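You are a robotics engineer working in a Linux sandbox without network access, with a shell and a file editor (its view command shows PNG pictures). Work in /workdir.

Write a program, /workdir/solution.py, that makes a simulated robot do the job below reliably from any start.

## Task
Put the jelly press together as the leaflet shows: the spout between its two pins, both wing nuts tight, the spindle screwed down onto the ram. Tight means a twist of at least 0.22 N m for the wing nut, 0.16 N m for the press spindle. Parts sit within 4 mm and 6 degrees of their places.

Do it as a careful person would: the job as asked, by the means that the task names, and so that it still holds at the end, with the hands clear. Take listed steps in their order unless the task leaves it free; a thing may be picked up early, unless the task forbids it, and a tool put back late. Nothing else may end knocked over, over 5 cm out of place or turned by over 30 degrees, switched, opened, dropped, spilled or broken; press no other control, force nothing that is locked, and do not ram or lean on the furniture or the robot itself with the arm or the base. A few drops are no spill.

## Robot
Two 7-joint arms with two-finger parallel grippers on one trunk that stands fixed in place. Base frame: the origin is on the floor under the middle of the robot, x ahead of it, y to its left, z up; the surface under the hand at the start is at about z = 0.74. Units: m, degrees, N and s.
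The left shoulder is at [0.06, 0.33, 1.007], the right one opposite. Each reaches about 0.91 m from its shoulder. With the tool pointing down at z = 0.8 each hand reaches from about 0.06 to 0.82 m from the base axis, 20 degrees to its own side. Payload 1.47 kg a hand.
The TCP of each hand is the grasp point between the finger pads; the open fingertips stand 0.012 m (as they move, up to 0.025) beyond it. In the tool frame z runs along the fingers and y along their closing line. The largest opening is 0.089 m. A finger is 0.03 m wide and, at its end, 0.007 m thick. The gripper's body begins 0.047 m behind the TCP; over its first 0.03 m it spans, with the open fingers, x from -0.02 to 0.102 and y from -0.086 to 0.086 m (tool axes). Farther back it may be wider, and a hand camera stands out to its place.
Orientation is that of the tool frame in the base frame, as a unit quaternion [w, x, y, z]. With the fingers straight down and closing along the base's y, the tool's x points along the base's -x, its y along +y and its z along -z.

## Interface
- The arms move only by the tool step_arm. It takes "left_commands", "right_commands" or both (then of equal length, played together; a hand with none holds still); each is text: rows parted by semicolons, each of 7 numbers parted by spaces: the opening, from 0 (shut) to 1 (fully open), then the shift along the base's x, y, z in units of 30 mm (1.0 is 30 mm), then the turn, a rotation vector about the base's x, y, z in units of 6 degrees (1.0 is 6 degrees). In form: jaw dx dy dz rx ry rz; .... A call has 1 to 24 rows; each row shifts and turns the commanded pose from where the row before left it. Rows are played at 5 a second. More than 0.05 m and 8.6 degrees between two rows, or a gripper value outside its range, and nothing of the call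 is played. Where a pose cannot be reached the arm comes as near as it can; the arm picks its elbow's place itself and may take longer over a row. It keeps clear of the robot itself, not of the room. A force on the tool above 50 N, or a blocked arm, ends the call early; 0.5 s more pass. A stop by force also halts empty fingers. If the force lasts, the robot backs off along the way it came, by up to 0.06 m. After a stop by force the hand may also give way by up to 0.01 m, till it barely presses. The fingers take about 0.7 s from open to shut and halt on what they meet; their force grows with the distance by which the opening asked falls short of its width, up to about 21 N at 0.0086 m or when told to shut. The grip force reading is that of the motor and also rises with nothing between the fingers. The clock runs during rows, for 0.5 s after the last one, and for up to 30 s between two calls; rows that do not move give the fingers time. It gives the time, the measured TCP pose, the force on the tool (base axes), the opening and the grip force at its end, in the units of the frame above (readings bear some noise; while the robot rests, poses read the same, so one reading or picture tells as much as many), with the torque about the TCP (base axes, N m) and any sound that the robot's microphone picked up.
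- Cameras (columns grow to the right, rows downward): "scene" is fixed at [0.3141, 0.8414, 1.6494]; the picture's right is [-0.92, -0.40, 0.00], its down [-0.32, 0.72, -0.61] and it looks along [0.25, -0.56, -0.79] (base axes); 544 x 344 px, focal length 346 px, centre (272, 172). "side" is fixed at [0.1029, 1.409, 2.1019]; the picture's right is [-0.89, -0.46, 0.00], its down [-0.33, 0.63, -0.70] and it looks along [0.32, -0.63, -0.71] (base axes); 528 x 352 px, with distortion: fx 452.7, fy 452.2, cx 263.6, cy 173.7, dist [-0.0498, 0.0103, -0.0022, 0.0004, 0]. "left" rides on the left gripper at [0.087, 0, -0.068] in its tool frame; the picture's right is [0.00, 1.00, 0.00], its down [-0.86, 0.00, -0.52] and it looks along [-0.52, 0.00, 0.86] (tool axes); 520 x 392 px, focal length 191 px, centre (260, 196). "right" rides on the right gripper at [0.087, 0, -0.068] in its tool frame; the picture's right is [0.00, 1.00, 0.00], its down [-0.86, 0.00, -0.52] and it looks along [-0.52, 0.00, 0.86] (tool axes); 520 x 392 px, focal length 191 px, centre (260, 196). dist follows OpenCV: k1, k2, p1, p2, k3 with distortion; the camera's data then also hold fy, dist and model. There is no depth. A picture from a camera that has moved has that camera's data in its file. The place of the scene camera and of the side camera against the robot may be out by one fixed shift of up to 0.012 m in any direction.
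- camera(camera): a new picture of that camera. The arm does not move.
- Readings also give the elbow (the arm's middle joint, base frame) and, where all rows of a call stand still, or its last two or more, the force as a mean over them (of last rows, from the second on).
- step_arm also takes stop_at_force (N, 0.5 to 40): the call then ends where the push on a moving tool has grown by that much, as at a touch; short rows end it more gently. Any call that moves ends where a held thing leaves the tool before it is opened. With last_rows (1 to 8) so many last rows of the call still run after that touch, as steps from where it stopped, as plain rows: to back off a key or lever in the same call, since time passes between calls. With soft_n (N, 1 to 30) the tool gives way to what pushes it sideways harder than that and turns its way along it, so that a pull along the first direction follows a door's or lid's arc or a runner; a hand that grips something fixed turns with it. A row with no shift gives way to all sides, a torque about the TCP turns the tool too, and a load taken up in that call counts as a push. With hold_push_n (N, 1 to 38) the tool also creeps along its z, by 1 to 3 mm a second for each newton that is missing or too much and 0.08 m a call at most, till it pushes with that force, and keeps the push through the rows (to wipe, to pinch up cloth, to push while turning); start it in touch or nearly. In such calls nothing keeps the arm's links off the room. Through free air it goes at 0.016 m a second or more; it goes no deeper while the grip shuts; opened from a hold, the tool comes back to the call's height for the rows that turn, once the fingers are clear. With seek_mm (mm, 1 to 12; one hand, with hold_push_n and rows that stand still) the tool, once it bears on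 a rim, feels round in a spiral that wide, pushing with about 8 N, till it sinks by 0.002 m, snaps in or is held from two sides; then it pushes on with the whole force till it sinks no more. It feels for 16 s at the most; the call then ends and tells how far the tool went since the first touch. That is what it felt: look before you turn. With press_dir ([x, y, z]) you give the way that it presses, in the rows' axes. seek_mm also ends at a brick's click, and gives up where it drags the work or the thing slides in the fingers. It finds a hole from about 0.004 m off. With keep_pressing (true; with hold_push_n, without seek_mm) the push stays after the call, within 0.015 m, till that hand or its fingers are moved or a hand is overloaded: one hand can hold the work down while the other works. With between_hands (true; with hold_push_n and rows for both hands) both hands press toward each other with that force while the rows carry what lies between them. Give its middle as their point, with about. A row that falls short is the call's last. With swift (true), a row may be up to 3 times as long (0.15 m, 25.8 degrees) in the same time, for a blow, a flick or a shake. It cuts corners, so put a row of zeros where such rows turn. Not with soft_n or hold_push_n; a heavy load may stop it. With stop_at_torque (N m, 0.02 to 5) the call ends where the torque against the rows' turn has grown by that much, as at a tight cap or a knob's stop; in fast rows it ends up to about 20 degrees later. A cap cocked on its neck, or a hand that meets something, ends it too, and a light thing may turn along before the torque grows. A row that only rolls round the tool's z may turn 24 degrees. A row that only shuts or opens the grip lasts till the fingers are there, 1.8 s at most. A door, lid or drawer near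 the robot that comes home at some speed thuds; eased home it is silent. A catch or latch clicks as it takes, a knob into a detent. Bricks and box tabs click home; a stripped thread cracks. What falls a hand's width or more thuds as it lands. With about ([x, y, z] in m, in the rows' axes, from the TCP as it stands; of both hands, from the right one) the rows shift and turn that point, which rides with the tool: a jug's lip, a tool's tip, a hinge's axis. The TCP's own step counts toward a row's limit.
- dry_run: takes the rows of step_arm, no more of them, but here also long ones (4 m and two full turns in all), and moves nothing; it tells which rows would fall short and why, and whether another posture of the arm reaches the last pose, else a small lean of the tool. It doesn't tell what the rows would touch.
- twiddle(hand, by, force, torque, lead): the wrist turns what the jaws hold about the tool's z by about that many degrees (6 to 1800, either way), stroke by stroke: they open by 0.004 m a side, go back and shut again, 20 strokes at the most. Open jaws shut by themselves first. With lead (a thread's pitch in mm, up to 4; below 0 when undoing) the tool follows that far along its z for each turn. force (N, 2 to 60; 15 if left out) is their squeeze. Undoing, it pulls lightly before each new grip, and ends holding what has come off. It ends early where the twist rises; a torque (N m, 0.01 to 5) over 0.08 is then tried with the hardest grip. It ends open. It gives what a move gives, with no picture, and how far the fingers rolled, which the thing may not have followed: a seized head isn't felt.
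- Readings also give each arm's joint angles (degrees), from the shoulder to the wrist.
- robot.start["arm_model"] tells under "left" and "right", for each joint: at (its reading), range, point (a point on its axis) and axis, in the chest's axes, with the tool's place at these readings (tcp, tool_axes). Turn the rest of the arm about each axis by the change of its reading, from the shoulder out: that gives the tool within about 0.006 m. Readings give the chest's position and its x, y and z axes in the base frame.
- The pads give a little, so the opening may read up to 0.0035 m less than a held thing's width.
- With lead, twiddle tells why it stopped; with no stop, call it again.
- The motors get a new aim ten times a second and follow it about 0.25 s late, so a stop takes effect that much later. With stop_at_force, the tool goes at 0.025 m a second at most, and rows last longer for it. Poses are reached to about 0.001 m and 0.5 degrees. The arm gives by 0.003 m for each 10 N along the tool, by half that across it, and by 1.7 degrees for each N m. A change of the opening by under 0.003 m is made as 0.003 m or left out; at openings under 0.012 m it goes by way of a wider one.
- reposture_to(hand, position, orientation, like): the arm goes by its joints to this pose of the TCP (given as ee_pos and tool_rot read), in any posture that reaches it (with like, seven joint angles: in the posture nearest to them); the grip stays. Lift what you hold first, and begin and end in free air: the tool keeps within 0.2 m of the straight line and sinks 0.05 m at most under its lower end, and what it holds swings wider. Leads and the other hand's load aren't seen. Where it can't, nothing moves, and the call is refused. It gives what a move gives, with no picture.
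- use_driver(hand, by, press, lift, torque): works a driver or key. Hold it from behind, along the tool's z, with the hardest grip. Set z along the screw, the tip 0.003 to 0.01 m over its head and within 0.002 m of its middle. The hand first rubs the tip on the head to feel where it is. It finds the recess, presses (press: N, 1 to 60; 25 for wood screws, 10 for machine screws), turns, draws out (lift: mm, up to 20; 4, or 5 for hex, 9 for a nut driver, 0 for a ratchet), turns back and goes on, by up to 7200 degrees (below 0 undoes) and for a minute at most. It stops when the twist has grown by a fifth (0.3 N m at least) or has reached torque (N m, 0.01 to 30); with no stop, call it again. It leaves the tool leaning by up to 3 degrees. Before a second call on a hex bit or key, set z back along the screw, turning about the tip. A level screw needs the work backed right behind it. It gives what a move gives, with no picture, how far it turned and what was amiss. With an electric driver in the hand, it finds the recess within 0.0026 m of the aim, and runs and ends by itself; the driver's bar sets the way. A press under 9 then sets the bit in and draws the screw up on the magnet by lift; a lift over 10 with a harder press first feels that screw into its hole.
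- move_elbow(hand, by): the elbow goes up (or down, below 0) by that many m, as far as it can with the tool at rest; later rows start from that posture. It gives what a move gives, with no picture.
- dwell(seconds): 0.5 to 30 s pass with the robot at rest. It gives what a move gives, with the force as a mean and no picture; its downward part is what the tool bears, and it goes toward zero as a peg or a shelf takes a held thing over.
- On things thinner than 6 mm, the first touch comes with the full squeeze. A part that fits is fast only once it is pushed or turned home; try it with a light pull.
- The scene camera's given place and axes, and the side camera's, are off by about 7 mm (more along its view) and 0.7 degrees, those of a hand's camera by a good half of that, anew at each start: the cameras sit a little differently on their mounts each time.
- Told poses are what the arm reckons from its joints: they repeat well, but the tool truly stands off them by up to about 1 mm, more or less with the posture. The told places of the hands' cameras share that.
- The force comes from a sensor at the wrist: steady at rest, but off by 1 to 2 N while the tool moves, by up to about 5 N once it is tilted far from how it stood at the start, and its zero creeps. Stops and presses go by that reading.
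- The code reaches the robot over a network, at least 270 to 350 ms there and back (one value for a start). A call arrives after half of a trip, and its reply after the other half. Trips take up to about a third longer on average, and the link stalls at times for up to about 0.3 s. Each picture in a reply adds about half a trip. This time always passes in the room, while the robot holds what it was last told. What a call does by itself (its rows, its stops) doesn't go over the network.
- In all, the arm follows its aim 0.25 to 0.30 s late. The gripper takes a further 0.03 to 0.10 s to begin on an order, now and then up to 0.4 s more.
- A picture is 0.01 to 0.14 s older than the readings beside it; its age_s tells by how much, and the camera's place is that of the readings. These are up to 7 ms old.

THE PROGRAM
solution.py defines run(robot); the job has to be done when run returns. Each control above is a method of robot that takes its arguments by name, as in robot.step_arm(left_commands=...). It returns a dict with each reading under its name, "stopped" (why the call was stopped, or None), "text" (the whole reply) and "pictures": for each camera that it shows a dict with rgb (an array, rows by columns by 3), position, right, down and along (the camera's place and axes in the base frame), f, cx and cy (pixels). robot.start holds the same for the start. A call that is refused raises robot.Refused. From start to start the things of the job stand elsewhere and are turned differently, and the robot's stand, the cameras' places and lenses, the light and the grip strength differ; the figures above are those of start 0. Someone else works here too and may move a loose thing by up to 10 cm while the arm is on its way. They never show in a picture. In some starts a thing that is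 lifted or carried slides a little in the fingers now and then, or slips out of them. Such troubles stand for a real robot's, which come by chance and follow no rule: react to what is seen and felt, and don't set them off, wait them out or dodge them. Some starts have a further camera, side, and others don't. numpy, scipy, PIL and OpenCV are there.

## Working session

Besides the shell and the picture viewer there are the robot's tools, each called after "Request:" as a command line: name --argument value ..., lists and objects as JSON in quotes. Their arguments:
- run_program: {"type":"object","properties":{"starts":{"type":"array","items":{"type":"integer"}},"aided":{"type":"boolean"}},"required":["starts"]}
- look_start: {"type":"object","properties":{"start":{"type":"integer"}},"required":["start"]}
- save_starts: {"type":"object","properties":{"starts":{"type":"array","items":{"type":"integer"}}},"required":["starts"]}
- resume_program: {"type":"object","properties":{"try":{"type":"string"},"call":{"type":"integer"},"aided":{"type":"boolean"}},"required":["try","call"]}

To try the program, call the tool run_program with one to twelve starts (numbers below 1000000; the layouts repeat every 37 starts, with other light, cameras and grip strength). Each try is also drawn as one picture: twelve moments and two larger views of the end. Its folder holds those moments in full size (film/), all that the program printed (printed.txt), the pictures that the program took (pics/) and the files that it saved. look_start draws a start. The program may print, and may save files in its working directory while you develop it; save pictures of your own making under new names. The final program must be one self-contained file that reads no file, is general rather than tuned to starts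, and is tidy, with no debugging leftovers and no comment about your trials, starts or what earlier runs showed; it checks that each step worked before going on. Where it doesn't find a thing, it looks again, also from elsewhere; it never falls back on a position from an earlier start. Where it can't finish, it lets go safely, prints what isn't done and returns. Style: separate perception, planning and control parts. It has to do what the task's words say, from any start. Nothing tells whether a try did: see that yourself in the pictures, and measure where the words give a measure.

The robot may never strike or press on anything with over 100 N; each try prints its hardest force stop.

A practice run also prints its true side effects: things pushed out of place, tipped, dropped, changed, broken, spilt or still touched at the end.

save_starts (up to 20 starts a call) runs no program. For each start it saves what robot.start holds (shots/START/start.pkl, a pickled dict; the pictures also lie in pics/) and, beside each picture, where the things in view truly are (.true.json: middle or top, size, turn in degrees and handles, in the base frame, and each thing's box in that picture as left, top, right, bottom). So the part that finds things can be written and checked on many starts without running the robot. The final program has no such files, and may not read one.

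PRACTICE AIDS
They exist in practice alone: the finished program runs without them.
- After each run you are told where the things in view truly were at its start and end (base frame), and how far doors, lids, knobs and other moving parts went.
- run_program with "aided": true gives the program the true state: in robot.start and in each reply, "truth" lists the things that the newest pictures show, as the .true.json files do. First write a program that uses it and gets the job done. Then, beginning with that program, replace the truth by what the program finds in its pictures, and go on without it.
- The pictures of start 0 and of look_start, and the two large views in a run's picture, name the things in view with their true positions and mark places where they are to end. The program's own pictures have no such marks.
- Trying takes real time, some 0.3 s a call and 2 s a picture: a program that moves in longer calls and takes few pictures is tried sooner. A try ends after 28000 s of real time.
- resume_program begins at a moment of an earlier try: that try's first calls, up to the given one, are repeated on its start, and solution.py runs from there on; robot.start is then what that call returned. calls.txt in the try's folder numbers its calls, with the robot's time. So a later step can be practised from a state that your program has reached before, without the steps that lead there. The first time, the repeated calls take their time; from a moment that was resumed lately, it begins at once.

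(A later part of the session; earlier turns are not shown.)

```bash
cd /workdir && wc -l src/*.py && diff -r src src_ctx13 | head -120
```

```text
   232 src/a_geometry.py
   169 src/b_parts.py
   354 src/c_fit.py
    74 src/d_map.py
   351 src/e_search.py
   217 src/e_world.py
   193 src/f_route.py
   365 src/g_grips.py
    65 src/g_views.py
   123 src/h_arm.py
   341 src/i_hands.py
   213 src/j_job.py
  2697 total
diff -r src/g_grips.py src_ctx13/g_grips.py
22c22
< LEANS = np.radians([0, 10, -10, 20, -20, 27, -27, 35, -35, 45, -45, 55, -55])
---
> LEANS = np.radians([0, 10, -10, 20, -20, 35, -35, 45, -45, 55, -55])
31c31,32
<     "hoop": pinches((62.2, 0, 12), X, 4.4, [10, 3.5], 0, SIDES),
---
>     "hoop": (pinches((62.2, 0, 12), X, 4.4, [10, 3.5], 0, SIDES)
>              + pinches((64.9, 0, 12), X, 7, [3], 0.3, range(20, 360, 40))),
40c41
<     "spindle": (pinches((0, 0, 67.3), Y, 49.5, [8], 0, (0, 60, 120))
---
>     "spindle": (pinches((0, 0, 67.3), Y, 52.5, [8], 0, (0, 60, 120))
106c107
<     "hoop": Fitting("ring", [shift(z=81.5 * MM)], 18 * MM, 11.5 * MM),
---
>     "hoop": Fitting("ring", [shift(z=81.5 * MM)], 18 * MM, 3 * MM),
diff -r src/j_job.py src_ctx13/j_job.py
7a8,10
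> # How far the tool may lean as it fits a part, in degrees. It leans for the hoop so that a corner
> # of the finger goes down between two tenons.
> MOST_LEANS = {"spindle": (58,), "hoop": (48,)}
138c141
<         for most_lean in np.radians([58] if kind == "spindle" else [3, 22, 37]):
---
>         for most_lean in np.radians(MOST_LEANS.get(kind, (3, 22))):
```

```bash
cd /workdir && cat src/i_hands.py
```

```text
# =============================================================================================
# Control: looking, taking and putting
# =============================================================================================


# Offsets to try when a part doesn't go in, in units of its clearance.
FEELERS = [np.zeros(2)] + [radius * heading(angle * DEG)[:2] for radius, angles in (
    (1, (90, 270, 0, 180)), (1.5, (45, 135, 225, 315)), (2, (0, 180, 90, 270)),
    (2.5, (30, 150, 210, 330)), (3, (0, 180, 90, 270, 60, 120, 240, 300))) for angle in angles]


class Hands:
    """Both arms, at work among the things of a world."""

    def __init__(self, robot):
        self.world = World()
        self.arms = {hand: Arm(robot, hand) for hand in HANDS}
        self.chains = {hand: arm.chain for hand, arm in self.arms.items()}
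        self.planner = Planner(self.world, self.chains)
        self.parked = set()

    def room(self, arm, *without):
        return self.planner.room(arm.held, *without, balls=arm.chain.balls(arm.joints)[:7])

    def route(self, arm, goal):
        return find_route(arm.chain, arm.joints, arm.tool, goal, self.room(arm),
                          max(arm.opening, arm.jaw), arm.load)

    def go(self, arm, goal, stay_above=False):
        route = self.route(arm, goal)
        if route is None:
            raise Setback(f"the {arm.hand} hand finds no clear way")
        arm.travel(route.across)
        if not stay_above:
            arm.travel(route.down, stop_at_force=10)

    def relax(self, arm):
        """Set an empty hand upright and undo the roll that the upper arm has gathered."""
        if not arm.held and lean_of(arm.tool) > 30 * DEG:
            upright = tool_pose(origin(arm.tool), azimuth(arm.chain.shoulder - origin(arm.tool)))
            routes = (self.route(arm, arm.chain.pulled_in(raised(upright, height)))
                      for height in (0.04, 0.08, 0.14, 0.2))
            for route in itertools.islice(filter(None, routes), 1):
                arm.travel(route.across)
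        if not arm.held and abs(arm.joints[2]) > 35 * DEG:
            high = raised(arm.tool, max(SURVEY_HEIGHT - arm.tool[2, 3], 0))
            route = self.route(arm, arm.chain.pulled_in(high))
            if route:
                arm.travel(route.across)
                joints = arm.chain.elbow_up(arm.tool)
                if joints is not None:
                    arm.reposture(joints)
                    note("relaxed", arm.hand, np.degrees(arm.joints).round())

    def park(self, arm):
        if arm.hand not in self.parked:
            self.relax(arm)
            self.go(arm, parking(arm.chain))
            self.relax(arm)
            self.parked.add(arm.hand)

    def use(self, hand):
        """One arm, with the other out of its way."""
        for other in self.arms.values():
            if other.hand != hand:
                self.park(other)
        self.parked.discard(hand)
        return self.arms[hand]

    def tour(self, stops):
        """Pictures from some hands and poses, in a handy order."""
        def detour(stop):
            hand, tool = stop
            return 9 * (hand in self.parked) + np.dot(apart(self.arms[hand].tool, tool), (1, 0.2))

        views, stops = [], list(stops)
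        while stops:
            hand, tool = stops.pop(np.argmin([detour(stop) for stop in stops]))
            arm = self.use(hand)
            self.relax(arm)
            arm.jaw = arm.jaw if arm.held else WIDEST
            route = self.route(arm, tool)
            if route:
                arm.travel(route.across + route.down)
                views.append(arm.look())
        return views

    def look_round(self, point, height, count, hands=HANDS):
        chains = {hand: self.chains[hand] for hand in hands}
        return self.tour(views_round(chains, self.planner.room(), point, height, count))

    def survey(self, views):
        """Pictures that, with the given ones, show all of the table that is within reach."""
        for count in (6, 9):
            outline = self.world.outline = table_outline(views)
            if outline is None:
                raise Trouble("the table is not in sight")
            cells = grid(outline.min(0), outline.max(0), 0.04)
            near = np.min([norm(cells - chain.shoulder) for chain in self.chains.values()], 0) < 0.97
            cells = cells[near & (depth_inside(outline, cells) > 0)]
            views = views + self.tour(next_views(self.chains, views, cells, outline, count, 0.012))
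        self.world.outline = table_outline(views)
        return views

    def look(self, arm):
        """A picture, against which the pose of a held part is checked."""
        view = arm.look()
        if arm.held:
            self.world.check_in_hand(arm.held, view)
            arm.hold(arm.held)
        return view

    def choose(self, transfers):
        """The first of some transfers for which the arm finds its way; or None."""
        for arm in self.arms.values():
            self.relax(arm)
        barred = set()
        untried = (pair for pair in transfers if (pair[0].hand, id(pair[0].grip)) not in barred)
        for take, seat in itertools.islice(untried, 12):
            arm, tool = self.arms[take.hand], take.thing.pose @ take.grip.closing
            load = Load(take.thing.shape, inverse(take.grip.pose))
            room = self.room(arm, take.thing)
            there = find_route(arm.chain, arm.joints, arm.tool, tool, room, take.opening)
            carrying = tipping(take.thing.kind, take.grip.pose)[-1] @ take.grip.pose
            start = tool @ inverse(take.grip.pose) @ carrying
            goal = raised(seat.pose, seat.entry + 4 * MM) @ carrying
            if not there:
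                barred.add((take.hand, id(take.grip)))
            elif find_route(arm.chain, there.joints, start, goal, room, take.grip.width, load):
                return take, seat
            note("no route for", take.hand, take.thing.kind, "there" if not there else "on", origin(tool), yaw_and_lean(tool)[0] / DEG, lean_of(tool) / DEG)
        return None

    def take(self, take):
        """Pick a thing up and lift it clear of what it rested on."""
        arm, thing, grip = self.use(take.hand), take.thing, take.grip
        note("TAKE", take.hand, thing.kind, thing.middle, "tilt", round(tilt_of(thing.pose) / DEG), "lean", round(lean_of(thing.pose @ grip.closing) / DEG), "width", grip.width, "opening", take.opening)
        arm.jaw = take.opening
        above = thing.cloud[:, 2].max() + 0.012 - lowest(thing.pose @ grip.closing, take.opening)
        spread = FLAT if lying(thing) else freedom(thing)
        for stay_above, leniency in ((True, 0.6), (False, 0.35)):
            goal = arm.chain.pulled_in(raised(thing.pose @ grip.closing, above))
            self.go(arm, goal, stay_above)
            if not self.world.confirm(thing, self.look(arm), spread, leniency):
                raise Setback(f"the {thing.kind} is not where it was", thing)
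        arm.source = thing.pose
        arm.move(arm.chain.pulled_in(raised(thing.pose @ grip.closing, above - 0.004)))
        if self.close_on(arm, thing, grip) and self.lift(arm, thing):
            self.look(arm)
            return arm
        arm.set_jaw(take.opening)
        arm.move(arm.chain.pulled_in(raised(arm.tool, above)), 0.008)
        raise Setback(f"the {thing.kind} was not gripped well", thing)

    def close_on(self, arm, thing, grip):
        """Lower the fingers round a thing and shut them; tell whether they hold it as planned.

        On low parts the fingertips go down till they touch, and at first shut only a little.
        """
        goal, is_pan = thing.pose @ grip.closing, thing.kind == "pan"
        clearance = lowest(goal, grip.width) - thing.cloud[:, 2].min()
        arm.move(goal, 0.005, stop_at_force=4)
        short = origin(arm.tool) - origin(goal)
        if norm(short[:2]) > 2.5 * MM or short[2] > (9 if is_pan else 2.5) * MM:
            return False
        if is_pan or (thing.kind in SMALL and -MM < clearance < 3.5 * MM):
            arm.set_jaw(min(arm.jaw, grip.width + 7 * MM))
            if not arm.nudge(-Z * 4 * MM, MM, stop_at_force=2):
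                note("NO TOUCH")
            goal = raised(goal, (arm.tool[2, 3] - goal[2, 3]) * is_pan)
            arm.set_jaw(max(grip.width - 7 * MM, 0))
            if arm.opening < grip.width - 5 * MM:
                return False
        arm.set_jaw(0)
        centring = carry(inverse(arm.tool), origin(goal))[1]
        thing.pose = goal @ shift(y=-centring) @ inverse(grip.pose)
        return max(0.55 * grip.width - 3 * MM, 0.8 * MM) < arm.opening < grip.width + 3.5 * MM

    def lift(self, arm, thing):
        """Lift a gripped thing a little; tell whether it came freely."""
        start, grip = arm.tool, inverse(thing.pose) @ arm.tool
        arm.hold(thing)
        arm.travel([thing.pose @ tip @ grip for tip in tipping(thing.kind, grip)[1:]])
        if not arm.move(arm.chain.pulled_in(raised(arm.tool, 0.03)), 0.005, stop_at_force=8):
            return True
        arm.move(start, 0.005, stop_at_force=20)
        arm.hold(None)
        return False

    def aim(self, arm, seat, height):
        """The tool's pose at which its load stands at a height over a seat."""
        return raised(seat.pose, height) @ inverse(arm.load.pose)

    def sight(self, arm, seat):
        """Fit the load and the seat's base to one picture; the yoke hides too much of its base."""
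        view, kind = self.look(arm), arm.held.kind
        if seat.base and kind == "washer":
            self.world.sight_studs([view], 3.5 * MM)
        elif seat.base and kind != "yoke":
            spread = ROUND if seat.base.kind == "stand" else FLAT
            if not self.world.confirm(seat.base, view, spread + UPWARD):
                raise Setback(f"the {seat.base.kind} is not where it was", seat.base)
        note("   off", carry(inverse(seat.pose), origin(arm.held.pose)) / MM, turn_vector(inverse(seat.pose) @ arm.held.pose) / DEG)

    def hover(self, arm, seat):
        """Bring the load to just over the place where it may first touch its seat."""
        *levelling, seat = map(seat.turned, tipping(arm.held.kind, inverse(arm.load.pose)))
        self.go(arm, self.aim(arm, seat, seat.entry + 8 * MM), stay_above=True)
        self.sight(arm, seat)
        for height in (20 * MM, 4 * MM):
            for _ in range(3):
                goal = self.aim(arm, seat, seat.entry + height)
                rise = max(arm.tool[2, 3] - goal[2, 3], 0)
                arm.move(arm.chain.pulled_in(raised(goal, rise)))
                if not arm.move(arm.chain.pulled_in(goal), 0.005, stop_at_force=4):
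                    break
                arm.nudge(Z * 15 * MM)
                self.sight(arm, seat)
            else:
                raise Setback(f"something is in the way of the {arm.held.kind}", seat.base)
            self.sight(arm, seat)
        arm.move(self.aim(arm, seat, seat.entry + 4 * MM), stop_at_force=4)
        arm.travel([self.aim(arm, step, seat.entry + 4 * MM) for step in reversed(levelling)])

    def put(self, arm, seat):
        """Bring the load onto a seat and let it go."""
        self.hover(arm, seat)
        if not (self.start_thread if seat.twist else self.feel_in)(arm, seat):
            clear = raised(arm.tool, seat.entry + 0.02)
            arm.move(arm.chain.pulled_in(clear), 0.005, stop_at_force=15)
            self.look(arm)
            raise Setback(f"the {arm.held.kind} does not go in", seat.base)
        self.let_go(arm)

    def feel_in(self, arm, seat):
        """Lower the load, feeling for the way in with light touches; tell whether it went in."""
        def height():
            return arm.held.pose[2, 3] - seat.pose[2, 3] - seat.release

        over = self.aim(arm, seat, seat.entry + 3 * MM)
        beyond = 0 if seat.base and seat.release else seat.release + 4 * MM
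        for offset in FEELERS:
            if any(offset):
                arm.nudge(Z * 2.5 * MM)
                arm.move(raised(over, arm.tool[2, 3] - over[2, 3]) @ shift(*offset * 0.7 * MM))
            arm.nudge(-Z * (height() + beyond), 0.0015, stop_at_force=4)
            note("LEFT", height() / MM)
            if seat.entry == seat.release or height() < (seat.entry - seat.release) / 2:
                return True
        return False

    def start_thread(self, arm, seat):
        """Set the load on its thread and turn it; tell whether it then stands a light pull."""
        down = (-Z).tolist()
        for again in (False, True, True):
            if again:
                self.hover(arm, seat)
            arm.nudge(-Z * 14 * MM, 0.001, stop_at_force=3)
            note("LEFT", (arm.held.pose[2, 3] - seat.pose[2, 3]) / MM)
            if arm.held.pose[2, 3] > seat.pose[2, 3]:
                arm.rows([STILL] * 3, hold_push_n=6, seek_mm=4, press_dir=down)
            arm.nudge(np.r_[0, 0, 0, -Z * seat.twist], hold_push_n=4, press_dir=down,
                      about=(origin(arm.held.pose) - origin(arm.tool)).tolist())
            height = arm.tool[2, 3]
            arm.nudge(Z * 6 * MM, 0.001, stop_at_force=7)
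            if arm.tool[2, 3] < height + 1.5 * MM:
                return True
        return False

    def tighten(self, thing, seat):
        """Turn a threaded part, stroke by stroke, till it is home and takes its twist."""
        thread, tight = THREADS[thing.kind], False

        def stance(chain, wrist):
            point = carry(thing.pose, thread.height * Z)
            return driving_pose(chain, point, azimuth(point - chain.shoulder) + np.pi + wrist)

        def left():
            return thing.pose[2, 3] - seat.pose[2, 3] + thread.travel

        arm = self.use(min(HANDS, key=lambda hand: norm(thing.middle - self.chains[hand].shoulder)))
        wrist = yaw_of(thing.pose) - azimuth(thing.middle - arm.chain.shoulder)
        period = 2 * np.pi / KINDS[thing.kind].symmetry
        wrist = thread.stroke / 2 - (thread.stroke / 2 - wrist + 25 * DEG) % period + 25 * DEG
        if stance(arm.chain, wrist) is None:
            raise Trouble(f"the {thing.kind} is out of reach")
        self.relax(arm)
        arm.jaw = thread.back
        self.go(arm, raised(stance(arm.chain, wrist), 0.022))
        while left() > -2 * thread.pitch:
            if arm.move(stance(arm.chain, wrist), 0.005, stop_at_force=8):
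                break
            arm.set_jaw(thread.drive)
            tight = self.stroke(arm, -thread.stroke / 2, thread.twist)
            turned = wrist - arm.chain.wrist_angle(arm.tool) - thread.play
            thing.pose = thing.pose @ place(0, 0, -thread.pitch * turned / (2 * np.pi), -turned)
            arm.set_jaw(thread.back)
            if tight or turned < 30 * DEG:
                break
            wrist = thread.stroke / 2
            arm.roll(-thread.stroke)
        arm.move(arm.chain.pulled_in(raised(arm.tool, 0.035)), 0.008)
        note("TIGHT", thing.kind, tight, left() / MM)
        if not tight or left() > 0.3 * thread.travel:
            raise Setback(f"the {thing.kind} is not tight", thing)

    def stroke(self, arm, end, twist):
        """Roll on to a wrist angle, slowly once it gets stiff; tell whether the twist is held."""
        def left():
            return arm.chain.wrist_angle(arm.tool) - end

        if not arm.roll(left(), 12 * DEG, stop_at_torque=0.12) and arm.torque[2] < twist:
            return False
        for _ in range(int(left() / (4 * DEG)) + 1):
            arm.roll(4 * DEG, 2 * DEG)
            note("twist", arm.torque[2], arm.opening / MM, arm.chain.wrist_angle(arm.tool) / DEG)
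            if all(arm.torque[2] > twist and not arm.rows([STILL]) for _ in range(3)):
                return True
        return False

    def put_back(self, arm):
        """Put a load back where it came from, or else down on what is under it."""
        if not arm.held and arm.jaw < arm.opening - 3 * MM:
            arm.set_jaw(arm.opening + 9 * MM)
        with contextlib.suppress(Setback):
            if arm.held:
                self.put(arm, Seat(None, arm.source, 25 * MM))
        with contextlib.suppress(Setback):
            if arm.held:
                depth = lowest(arm.tool, arm.opening, arm.load) - TABLE + 4 * MM
                arm.nudge(-Z * depth, 0.005, stop_at_force=4)
                self.let_go(arm)

    def let_go(self, arm):
        thing = arm.held
        arm.hold(None)
        arm.set_jaw(max(arm.opening + 9 * MM, 0.013))
        above = thing.cloud[:, 2].max() + 0.01 - lowest(arm.tool, arm.opening)
        arm.move(arm.chain.pulled_in(raised(arm.tool, max(above, 0.01))), 0.008)
```

```bash
cd /workdir && cat src/g_grips.py; grep -n "tip_down" -A22 src_ctx12/i_hands.py | tail -40
```

```text
# =============================================================================================
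# Planning: grips, seats and transfers
# =============================================================================================

# Where a part can be pinched: a point between the pads, the closing line, the part's width there,
# how far below the point the fingers reach, and whether the pads meet only a small spot.
Pinch = namedtuple("Pinch", "point axis width depth price spot")
# The tool's pose in the part's frame once it holds it, and as the fingers begin to close.
Grip = namedtuple("Grip", "pose closing width price")
Take = namedtuple("Take", "hand thing grip opening")


def pinches(point, axis, width, depths, price=0.0, degrees=(0,), spot=False):
    """Pinches in some turns about the part's z, each dearer the less deep the fingers reach."""
    return [Pinch(carry(turn(Z * angle * DEG), MM * np.array(point)),
                  carry(turn(Z * angle * DEG), axis), width * MM, depth * MM, price + 0.2 * k, spot)
            for angle in degrees for k, depth in enumerate(depths)]


LEANS = np.radians([0, 10, -10, 20, -20, 27, -27, 35, -35, 45, -45, 55, -55])
SIDES, ROUND_ABOUT = range(0, 360, 40), range(0, 180, 15)
PINCHES = {
    "pan": pinches((89.4, 0, 13), X, 6, [8.8], 0, range(40, 321, 20)),
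    "ring": pinches((56, 0, 13), X, 24, [11, 3.5], 0, SIDES),
    "stave": [pinch for height, price in ((66, 0), (48, 0.1), (30, 0.4), (14, 0.5))
              for pinch in pinches((0, 0, height), Y, 11.8, [11, -3], price)
              + pinches((0, 0, height), X, 30.6, [5, 1, -2.7], price + 0.05)]
    + pinches((0, 0, 87), Y, 6, [8, 3], 0.2) + pinches((0, 0, 87), X, 27, [8, 3], 0.2),
    "hoop": pinches((62.2, 0, 12), X, 4.4, [10, 3.5], 0, SIDES),
    "ram": pinches((0, 0, 80), X, 31.2, [14, 6], 0, ROUND_ABOUT),
    "yoke": pinches((0, 0, 8), Y, 34.8, [7]),
    "washer": (pinches((0, 0, 2), X, 21.8, [4.5], 0, ROUND_ABOUT, spot=True)
               + pinches((0, 0, 2), X, 21.8, [1.3], 1.5, ROUND_ABOUT, spot=True)),
    "nut": (pinches((0, 0, 17), Y, 3.4, [4])
            + pinches((0, 0, 18.5), X, 44.6, [5.3, 3.8], 0.3, spot=True)
            + pinches((0, 0, 11), Z, 22.2, [5, 2], 0.2) + pinches((0, 0, 6), Z, 12.2, [-2.5], 0.6)
            + pinches((0, 0, 9), X, 45, [2], 0.8)),
    "spindle": (pinches((0, 0, 67.3), Y, 49.5, [8], 0, (0, 60, 120))
                + pinches((0, 0, 67.3), X, 53, [12], 0.2, (0, 60, 120))
                + pinches((0, 0, 67.3), Z, 14.6, [-8], 0.2)
                + pinches((0, 0, 42), X, 11.6, [8], 0.4, range(0, 180, 30))),
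}


def hides_foot(kind, tool):
    """Whether a part's top hides its foot from the camera of a tool, given in the part's frame."""
    eye, (radius, _, height) = origin(tool @ CAMERA_ON_TOOL), SHAPES[kind].high
    return norm(eye[:2]) * height < 1.6 * radius * eye[2]


def grips(kind, pose):
    """The grips on a part in a pose, from above or leaning about the closing line.

    Where that line slopes, the tool either slopes with it or stays level; then the pads turn the
    part into line, unless they meet only a spot of it.
    """
    found, back = [], inverse(pose)
    for pinch in PINCHES[kind]:
        point, axis = carry(pose, pinch.point), pose[:3, :3] @ pinch.axis
        slope = np.arcsin(np.clip(axis[2], -1, 1))
        if abs(slope) > 55 * DEG:
            continue
        down = unit(axis[2] * axis - Z)
        aside = np.cross(axis, down)
        for lean, flip in itertools.product(LEANS[:-2] if pinch.spot else LEANS, (1, -1)):
            along, rise = np.cos(lean) * down + np.sin(lean) * aside, 0.015 * abs(np.sin(lean))
            offset = rise
            if pinch.spot:
                offset = 0.015 * np.cos(lean) - 1.2 * pinch.depth * np.tan(45 * DEG - abs(lean))
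            tip = point + (pinch.depth - rise) * down + np.sign(lean) * offset * aside
            tool = shift(*tip - finger_length(pinch.width) * along)
            tool[:3, :3] = np.c_[np.cross(flip * axis, along), flip * axis, along]
            price = (pinch.price + 3 * pinch.spot * max(abs(lean) - 15 * DEG, 0)
                     + 0.5 * (kind == "spindle" and hides_foot(kind, back @ tool)))
            if abs(slope) < 27 * DEG:
                found.append(Grip(back @ tool, back @ tool, pinch.width, price))
            if 4 * DEG < abs(slope) < (20 if pinch.spot else 55) * DEG:
                level = back @ turned_about(point, aside * slope) @ tool
                held = level if pinch.spot else back @ tool
                found.append(Grip(held, level, pinch.width, price + abs(slope)))
    return found


def tipping(kind, tool):
    """The poses, in its own frame, through which a part in a tool is tipped to be carried.

    The pan hangs with its far side down; held level, its weight would pry the fingers apart.
    """
    near = unit(origin(tool) * (1, 1, 0))
    far = near * (SHAPES[kind].corners @ near).min()
    angles = np.arange(0, 36 if kind == "pan" else 1, 5) * DEG
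    return [turned_about(far, np.cross(near, Z) * angle) for angle in angles]


# How a part goes in: on what it sits, and where; its height over its seat when it may first
# touch, and when it is let go; how far it is turned so that its thread takes.
Fitting = namedtuple("Fitting", "base spots entry release twist", defaults=(0, 0))
FITTINGS = {
    "stand": Fitting("stand", [np.eye(4)], 0),
    "pan": Fitting("stand", [place(0, 0, PLATE, -90 * DEG)], 11 * MM),
    "ring": Fitting("pan", [shift(z=4 * MM)], 8 * MM),
    "stave": Fitting("ring", [turn(Z * NINTH * k) @ place(SOCKET, 0, 4 * MM, 90 * DEG)
                              for k in range(9)], 14 * MM),
    "hoop": Fitting("ring", [shift(z=81.5 * MM)], 18 * MM, 11.5 * MM),
    "ram": Fitting("ring", [shift(z=18 * MM)], 81.3 * MM),
    "yoke": Fitting("stand", [shift(z=POST_TOP)], 30 * MM),
    "washer": Fitting("stand", [shift(x, 0, POST_TOP + 16 * MM) for x in (POST, -POST)],
                      14 * MM, 4 * MM),
    "nut": Fitting("washer", [shift(z=11 * MM)], 3 * MM, twist=45 * DEG),
    "spindle": Fitting("yoke", [shift(z=19 * MM)], 3 * MM, twist=45 * DEG),
}

# How a threaded part is driven home: its pitch and its travel; the height on it at which the
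# fingertips work and their opening as they drive and as they go back; the angle of a stroke, and
# how much of it is play; the twist, in N m, that it is given.
Thread = namedtuple("Thread", "pitch travel height drive back stroke play twist")
THREADS = {
    "nut": Thread(1.25 * MM, 7.4 * MM, 8 * MM, 23 * MM, 55 * MM, 190 * DEG, 10 * DEG, 0.38),
    "spindle": Thread(5 * MM, 24.5 * MM, 58 * MM, 0, 60 * MM, 240 * DEG, 0, 0.3),
}


class Seat(namedtuple("Seat", "base local entry release twist", defaults=(0, 0, 0))):
    """A place for a part, in the frame of the thing that takes it, or on the table."""

    @property
    def pose(self):
        return self.base.pose @ self.local if self.base else self.local

    def turned(self, motion):
        return self._replace(local=self.local @ motion)


def seats_for(world, kind):
    """All places for the parts of a kind."""
    base, spots, *fitting = FITTINGS[kind]
    return [Seat(thing, spot, *fitting) for thing in world.every(base) for spot in spots]


def seat_under(world, thing):
    """The seat in which a part sits, or on whose thread it runs; or None."""
    symmetry = KINDS[thing.kind].symmetry
    for seat in seats_for(world, thing.kind):
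        off = inverse(seat.pose) @ thing.pose
        if seat.twist:
            off[2, 3] -= np.clip(off[2, 3], -THREADS[thing.kind].travel - 2 * MM, 0)
        turned = 0 if seat.twist or not symmetry else wrap(yaw_of(off), 2 * np.pi / symmetry)
        if norm(origin(off)) < 3.5 * MM and max(tilt_of(off), abs(turned)) < 5.5 * DEG:
            return seat
    return None


def driving_pose(chain, point, yaw):
    """The tool's pose with its fingertips round a point, leaning no more than the reach asks."""
    outward = np.cross(-Z, unit((point - chain.shoulder) * (1, 1, 0)))
    for lean in np.arange(0, 25) * DEG:
        tool = tool_pose(point + 0.008 * Z, yaw, outward * lean) @ shift(z=-0.017)
        if chain.stretch(tool) < LONGEST_ARM - 2 * MM:
            return tool
    return None


def cheapest(options, extra):
    """Go through (least cost, option) pairs by their full cost, finding extra costs as needed."""
    waiting = []
    for count, (least, option) in enumerate(sorted(options, key=lambda pair: pair[0])):
        while waiting and waiting[0][0] <= least:
            yield heapq.heappop(waiting)[2]
        cost = least + extra(*option)
        if cost < np.inf:
            heapq.heappush(waiting, (cost, count, option))
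    yield from (option for *_, option in sorted(waiting))


def crowding(gap):
    return np.inf if gap < 0.6 * MM else max(0.0, 1 - gap / (6 * MM)) ** 2


def column_gap(room, tool, opening, height=0.06):
    """The clearance of a hand that comes straight down to a pose."""
    gap = lowest(tool, opening) - TABLE + 5.3 * MM
    if gap < 5.3 * MM:
        return 0
    for lift in np.arange(0, height + MM, 0.015):
        gap = min(gap, room.gap(gripper(opening), raised(tool, lift), 6 * MM))
        if gap < 0:
            break
    return gap


def approach(room, thing, grip):
    """The opening with which to come down on a thing, and the cost of how close that is."""
    tool, options = thing.pose @ grip.closing, []
    if (gripper(grip.width + 3 * MM).gap(carry(inverse(grip.pose), thing.shape.cloud), MM) < 0
            or room.gap(gripper(grip.width), tool, MM) < -1.5 * MM):
        return 0, np.inf
    for margin in (11 * MM, 7 * MM, 4 * MM, 2.5 * MM):
        opening = max(grip.width + 2 * margin, 0.013)
        cost = crowding(column_gap(room, tool, opening)) + 2 * crowding(margin - MM)
        cost += 9 * (column_gap(Room(thing.cloud), raised(tool, MM), opening, 0.02) < 0.6 * MM)
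        options.append((cost, -opening))
        if cost == 0:
            break
    cost, opening = min(options)
    sight = np.linspace(origin(raised(tool, 0.03) @ CAMERA_ON_TOOL), thing.middle, 30)[:-4]
    hidden = room.tree.query(sight, distance_upper_bound=6 * MM)[0].min() < np.inf
    return -opening, cost + 0.3 * hidden if cost < 9 else np.inf


def parting(width):
    """The opening with which a part is let go."""
    return max(width + 7 * MM, 0.013)


def put_efforts(chain, grip, goals, seat, most_lean):
    """How awkward it is to bring a gripped part to each of some poses, fitted like a seat.

    A part is never let go with one finger under it.
    """
    efforts = chain.effort(shift(z=seat.entry + 5 * MM) @ goals @ grip.pose)
    if seat.twist:
        efforts = np.maximum(efforts, chain.effort(goals @ turn(-Z * seat.twist) @ grip.pose))
    tools = goals @ grip.pose
    return np.where((lean_of(tools) < most_lean) & (abs(tools[:, 2, 1]) < 0.45), efforts, np.inf)


def put_crowding(room, grip, seat):
    tool = raised(seat.pose, seat.release) @ grip.pose
    return crowding(column_gap(room, tool, parting(grip.width)))


def tipping_cost(room, chain, kind, pose, grip):
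    tools = [pose @ tip @ grip.pose for tip in tipping(kind, grip.pose)[1:]]
    return max((chain.effort(tool) - lean_of(tool)
                + crowding(room.gap(gripper(grip.width), tool) / 3) for tool in tools), default=0)


class Planner:
    """Chooses the hand, the grip and the place for each move of a part."""

    def __init__(self, world, chains):
        self.world, self.chains, self.failed = world, chains, []

    def distrust(self, tool, width):
        """The cost of a grip's likeness to those that have just failed."""
        likeness = [int(width == other_width) + int(apart(tool, other)[1] < 25 * DEG)
                    for other, other_width in self.failed]
        return 0.25 * sum(likeness) if likeness.count(2) < 3 else np.inf

    def room(self, *without, balls=()):
        clouds = [thing.cloud for thing in self.world.besides(*without)]
        return Room(np.vstack([np.zeros((0, 3))] + clouds), balls)

    def next_seat(self, kind):
        """The next place for a part of a kind, in each of the turns that it may have there.

        Places at the end of the arms' reach come first, then those that are close to a post.
        """
        def urgency(seat):
            tool = tool_pose(origin(seat.pose) + 0.1 * Z, 0)
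            stretch = min(chain.stretch(tool) for chain in self.chains.values())
            return max(stretch, LONGEST_ARM), abs(carry(inverse(stand.pose), origin(seat.pose))[0])

        (stand,), taken = self.world.every("stand"), self.world.fitted(kind)
        seat = max((seat for seat in seats_for(self.world, kind) if all(
            norm((origin(seat.pose) - origin(other.pose))[:2]) > 0.015 for other in taken)),
            key=urgency)
        turns = 24 if seat.twist else KINDS[kind].symmetry or 12
        return [seat.turned(turn(Z * 2 * np.pi * k / turns)) for k in range(turns)]

    def transfers(self, things, seats, most_lean, prices=0):
        """Takes, each with a seat, by which a thing gets to one of the seats; the best first."""
        if not seats:
            return
        rooms = {thing: self.room(thing) for thing in things}
        goals, options = np.array([seat.pose for seat in seats]), []
        for thing in things:
            ways = prices + 0.3 * norm(goals[:, :3, 3] - origin(thing.pose))
            for grip, (hand, chain) in itertools.product(grips(thing.kind, thing.pose),
                                                         self.chains.items()):
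                tool = thing.pose @ grip.closing
                pick = chain.effort(tool) + grip.price + self.distrust(tool, grip.width)
                if pick < np.inf:
                    costs = pick + ways + put_efforts(chain, grip, goals, seats[0], most_lean)
                    options += [(costs[i], (hand, thing, grip, seats[i]))
                                for i in np.argsort(costs)[:6] if costs[i] < np.inf]
        approaches = {}

        def extra(hand, thing, grip, seat):
            room, ends = rooms[thing], (thing.pose, raised(seat.pose, seat.entry))
            if id(grip) not in approaches:
                approaches[id(grip)] = approach(room, thing, grip)
            if approaches[id(grip)][1] == np.inf:
                return np.inf
            return approaches[id(grip)][1] + put_crowding(room, grip, seat) + sum(
                tipping_cost(room, self.chains[hand], thing.kind, end, grip) for end in ends)

        for hand, thing, grip, seat in cheapest(options, extra):
            yield Take(hand, thing, grip, approaches[id(grip)][0]), seat

    def direct(self, things, most_lean):
        """Transfers of one of some parts straight to its seat."""
        kind = things[0].kind
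        things = [thing for thing in things if kind == "spindle" or tilt_of(thing.pose) < 30 * DEG]
        return self.transfers(things, self.next_seat(kind), most_lean)

    def relays(self, thing, most_lean, chain, shunned):
        """Transfers of a part to a place on the table from which an arm can take it to its seat.

        It is tipped away from the robot if it has to be laid down. Squat parts may be set down
        tilted, as they right themselves.
        """
        rest = rests_of(thing.moved(turn(Y * 10 * DEG) @ thing.pose))[0]
        room, finals = self.room(thing), self.next_seat(thing.kind)
        goals, onward = np.array([seat.pose for seat in finals]), []
        for grip in grips(thing.kind, rest):
            efforts = put_efforts(chain, grip, goals, finals[0], most_lean)
            costs = (efforts[i] + put_crowding(room, grip, finals[i])
                     for i in np.argsort(efforts)[:6] if efforts[i] < np.inf)
            onward.append((grip, chain, next((cost for cost in costs if cost < np.inf), np.inf)))
        places, prices = self.waiting_places(thing, rest, onward, shunned)
        steps = {"nut": 3, "ram": 2, "washer": 4}.get(thing.kind, 0) * lying(thing)
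        tilts, drop = 12 * DEG * np.arange(-steps, steps + 1), 4 * MM * (thing.kind in SMALL)
        rests = [resting(thing.shape, X * tilt) @ rest for tilt in tilts]
        seats = [Seat(None, pose @ rest, drop, drop) for pose in places for rest in rests]
        return self.transfers([thing], seats, np.pi, (prices[:, None] + abs(tilts)).ravel())

    def detours(self, thing):
        """Transfers of a lying part to a place where it lies free and can be stood up."""
        seats, prices = [], []
        for rest in rests_of(thing)[1:]:
            onward = [(grip, chain, lean_of(grip.pose)) for grip in grips(thing.kind, rest)
                      if lean_of(grip.pose) < 70 * DEG for chain in self.chains.values()]
            places, more = self.waiting_places(thing, rest, onward)
            seats += [Seat(None, pose @ rest, 8 * MM, 8 * MM) for pose in places]
            prices += list(more)
        return self.transfers([thing], seats, np.pi, np.array(prices))

    def waiting_places(self, thing, rest, onward, shunned=()):
        """Free places at which a part at rest can be taken by a grip that goes on, with costs."""
        places, prices = self.free_places(thing, rest)
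        best, alone = np.full(len(places), np.inf), Thing(thing.kind, raised(rest, TABLE))
        for grip, chain, cost in onward:
            if cost < np.inf and approach(Room([]), alone, grip)[1] < np.inf:
                best = np.minimum(best, chain.effort(places @ rest @ grip.pose) + grip.price + cost)
        for pose in shunned:
            best[norm(places[:, :2, 3] - origin(pose)[:2]) < 0.1] = np.inf
        return places[best < np.inf], (prices + best)[best < np.inf]

    def free_places(self, thing, rest):
        """Poses on the table with room for a part, and the cost of how crowded each is."""
        outline = self.world.outline
        cells = grid(outline.min(0), outline.max(0), 0.025).reshape(-1, 3)
        extent = norm(carry(rest, thing.shape.corners)[:, :2]).max()
        points = np.vstack([other.cloud for other in self.world.besides(thing)])
        gaps = cKDTree(points[:, :2]).query(cells[:, :2])[0] - extent
        edge = depth_inside(outline, cells) - extent
        reach = np.max([norm(cells - chain.shoulder) for chain in self.chains.values()], 0)
        prices = 8 * np.maximum(0.07 - gaps, 0) + 8 * np.maximum(0.07 - edge, 0)
        usable = np.flatnonzero((gaps > 0.015) & (edge > 0.02) & (reach < 1.15))
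        angles = np.arange(0, 360, 20) * DEG
        places = [place(*cells[i], angle) for i in usable for angle in angles]
        return np.reshape(places, (-1, 4, 4)), np.repeat(prices[usable], len(angles))
236:            self.tip_down(arm, seat)
237-        self.let_go(arm)
238-
239:    def tip_down(self, arm, seat):
240-        """Tip the hoop till its far side rests, with its near side well over the shoulders."""
241-        middle = origin(arm.held.pose)
242-        across = (middle - carry(arm.tool, 0.02 * Z)) * (1, 1, 0)
243-        angle = (middle[2] - seat.pose[2, 3]) / (2 * norm(across))
244-        tip = turned_about(middle - across, np.cross(Z, unit(across)) * angle)
245-        arm.move(shift(*unit(across) * MM) @ tip @ self.aim(arm, seat, middle[2] - seat.pose[2, 3]))
246-
247-    def feel_in(self, arm, seat):
248-        """Lower the load, feeling for the way in with light touches; tell whether it went in."""
249-        def height():
250-            return arm.held.pose[2, 3] - seat.pose[2, 3] - seat.release
251-
252-        over = self.aim(arm, seat, seat.entry + 3 * MM)
253-        beyond = 0 if seat.base and seat.release else seat.release + 4 * MM
254-        for offset in FEELERS:
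255-            if any(offset):
256-                arm.nudge(Z * 2.5 * MM)
257-                arm.move(raised(over, arm.tool[2, 3] - over[2, 3]) @ shift(*offset * 0.7 * MM))
258-            arm.nudge(-Z * (height() + beyond), 0.0015, stop_at_force=4)
259-            note("LEFT", height() / MM)
260-            if seat.entry == seat.release or height() < (seat.entry - seat.release) / 2:
261-                return True
```

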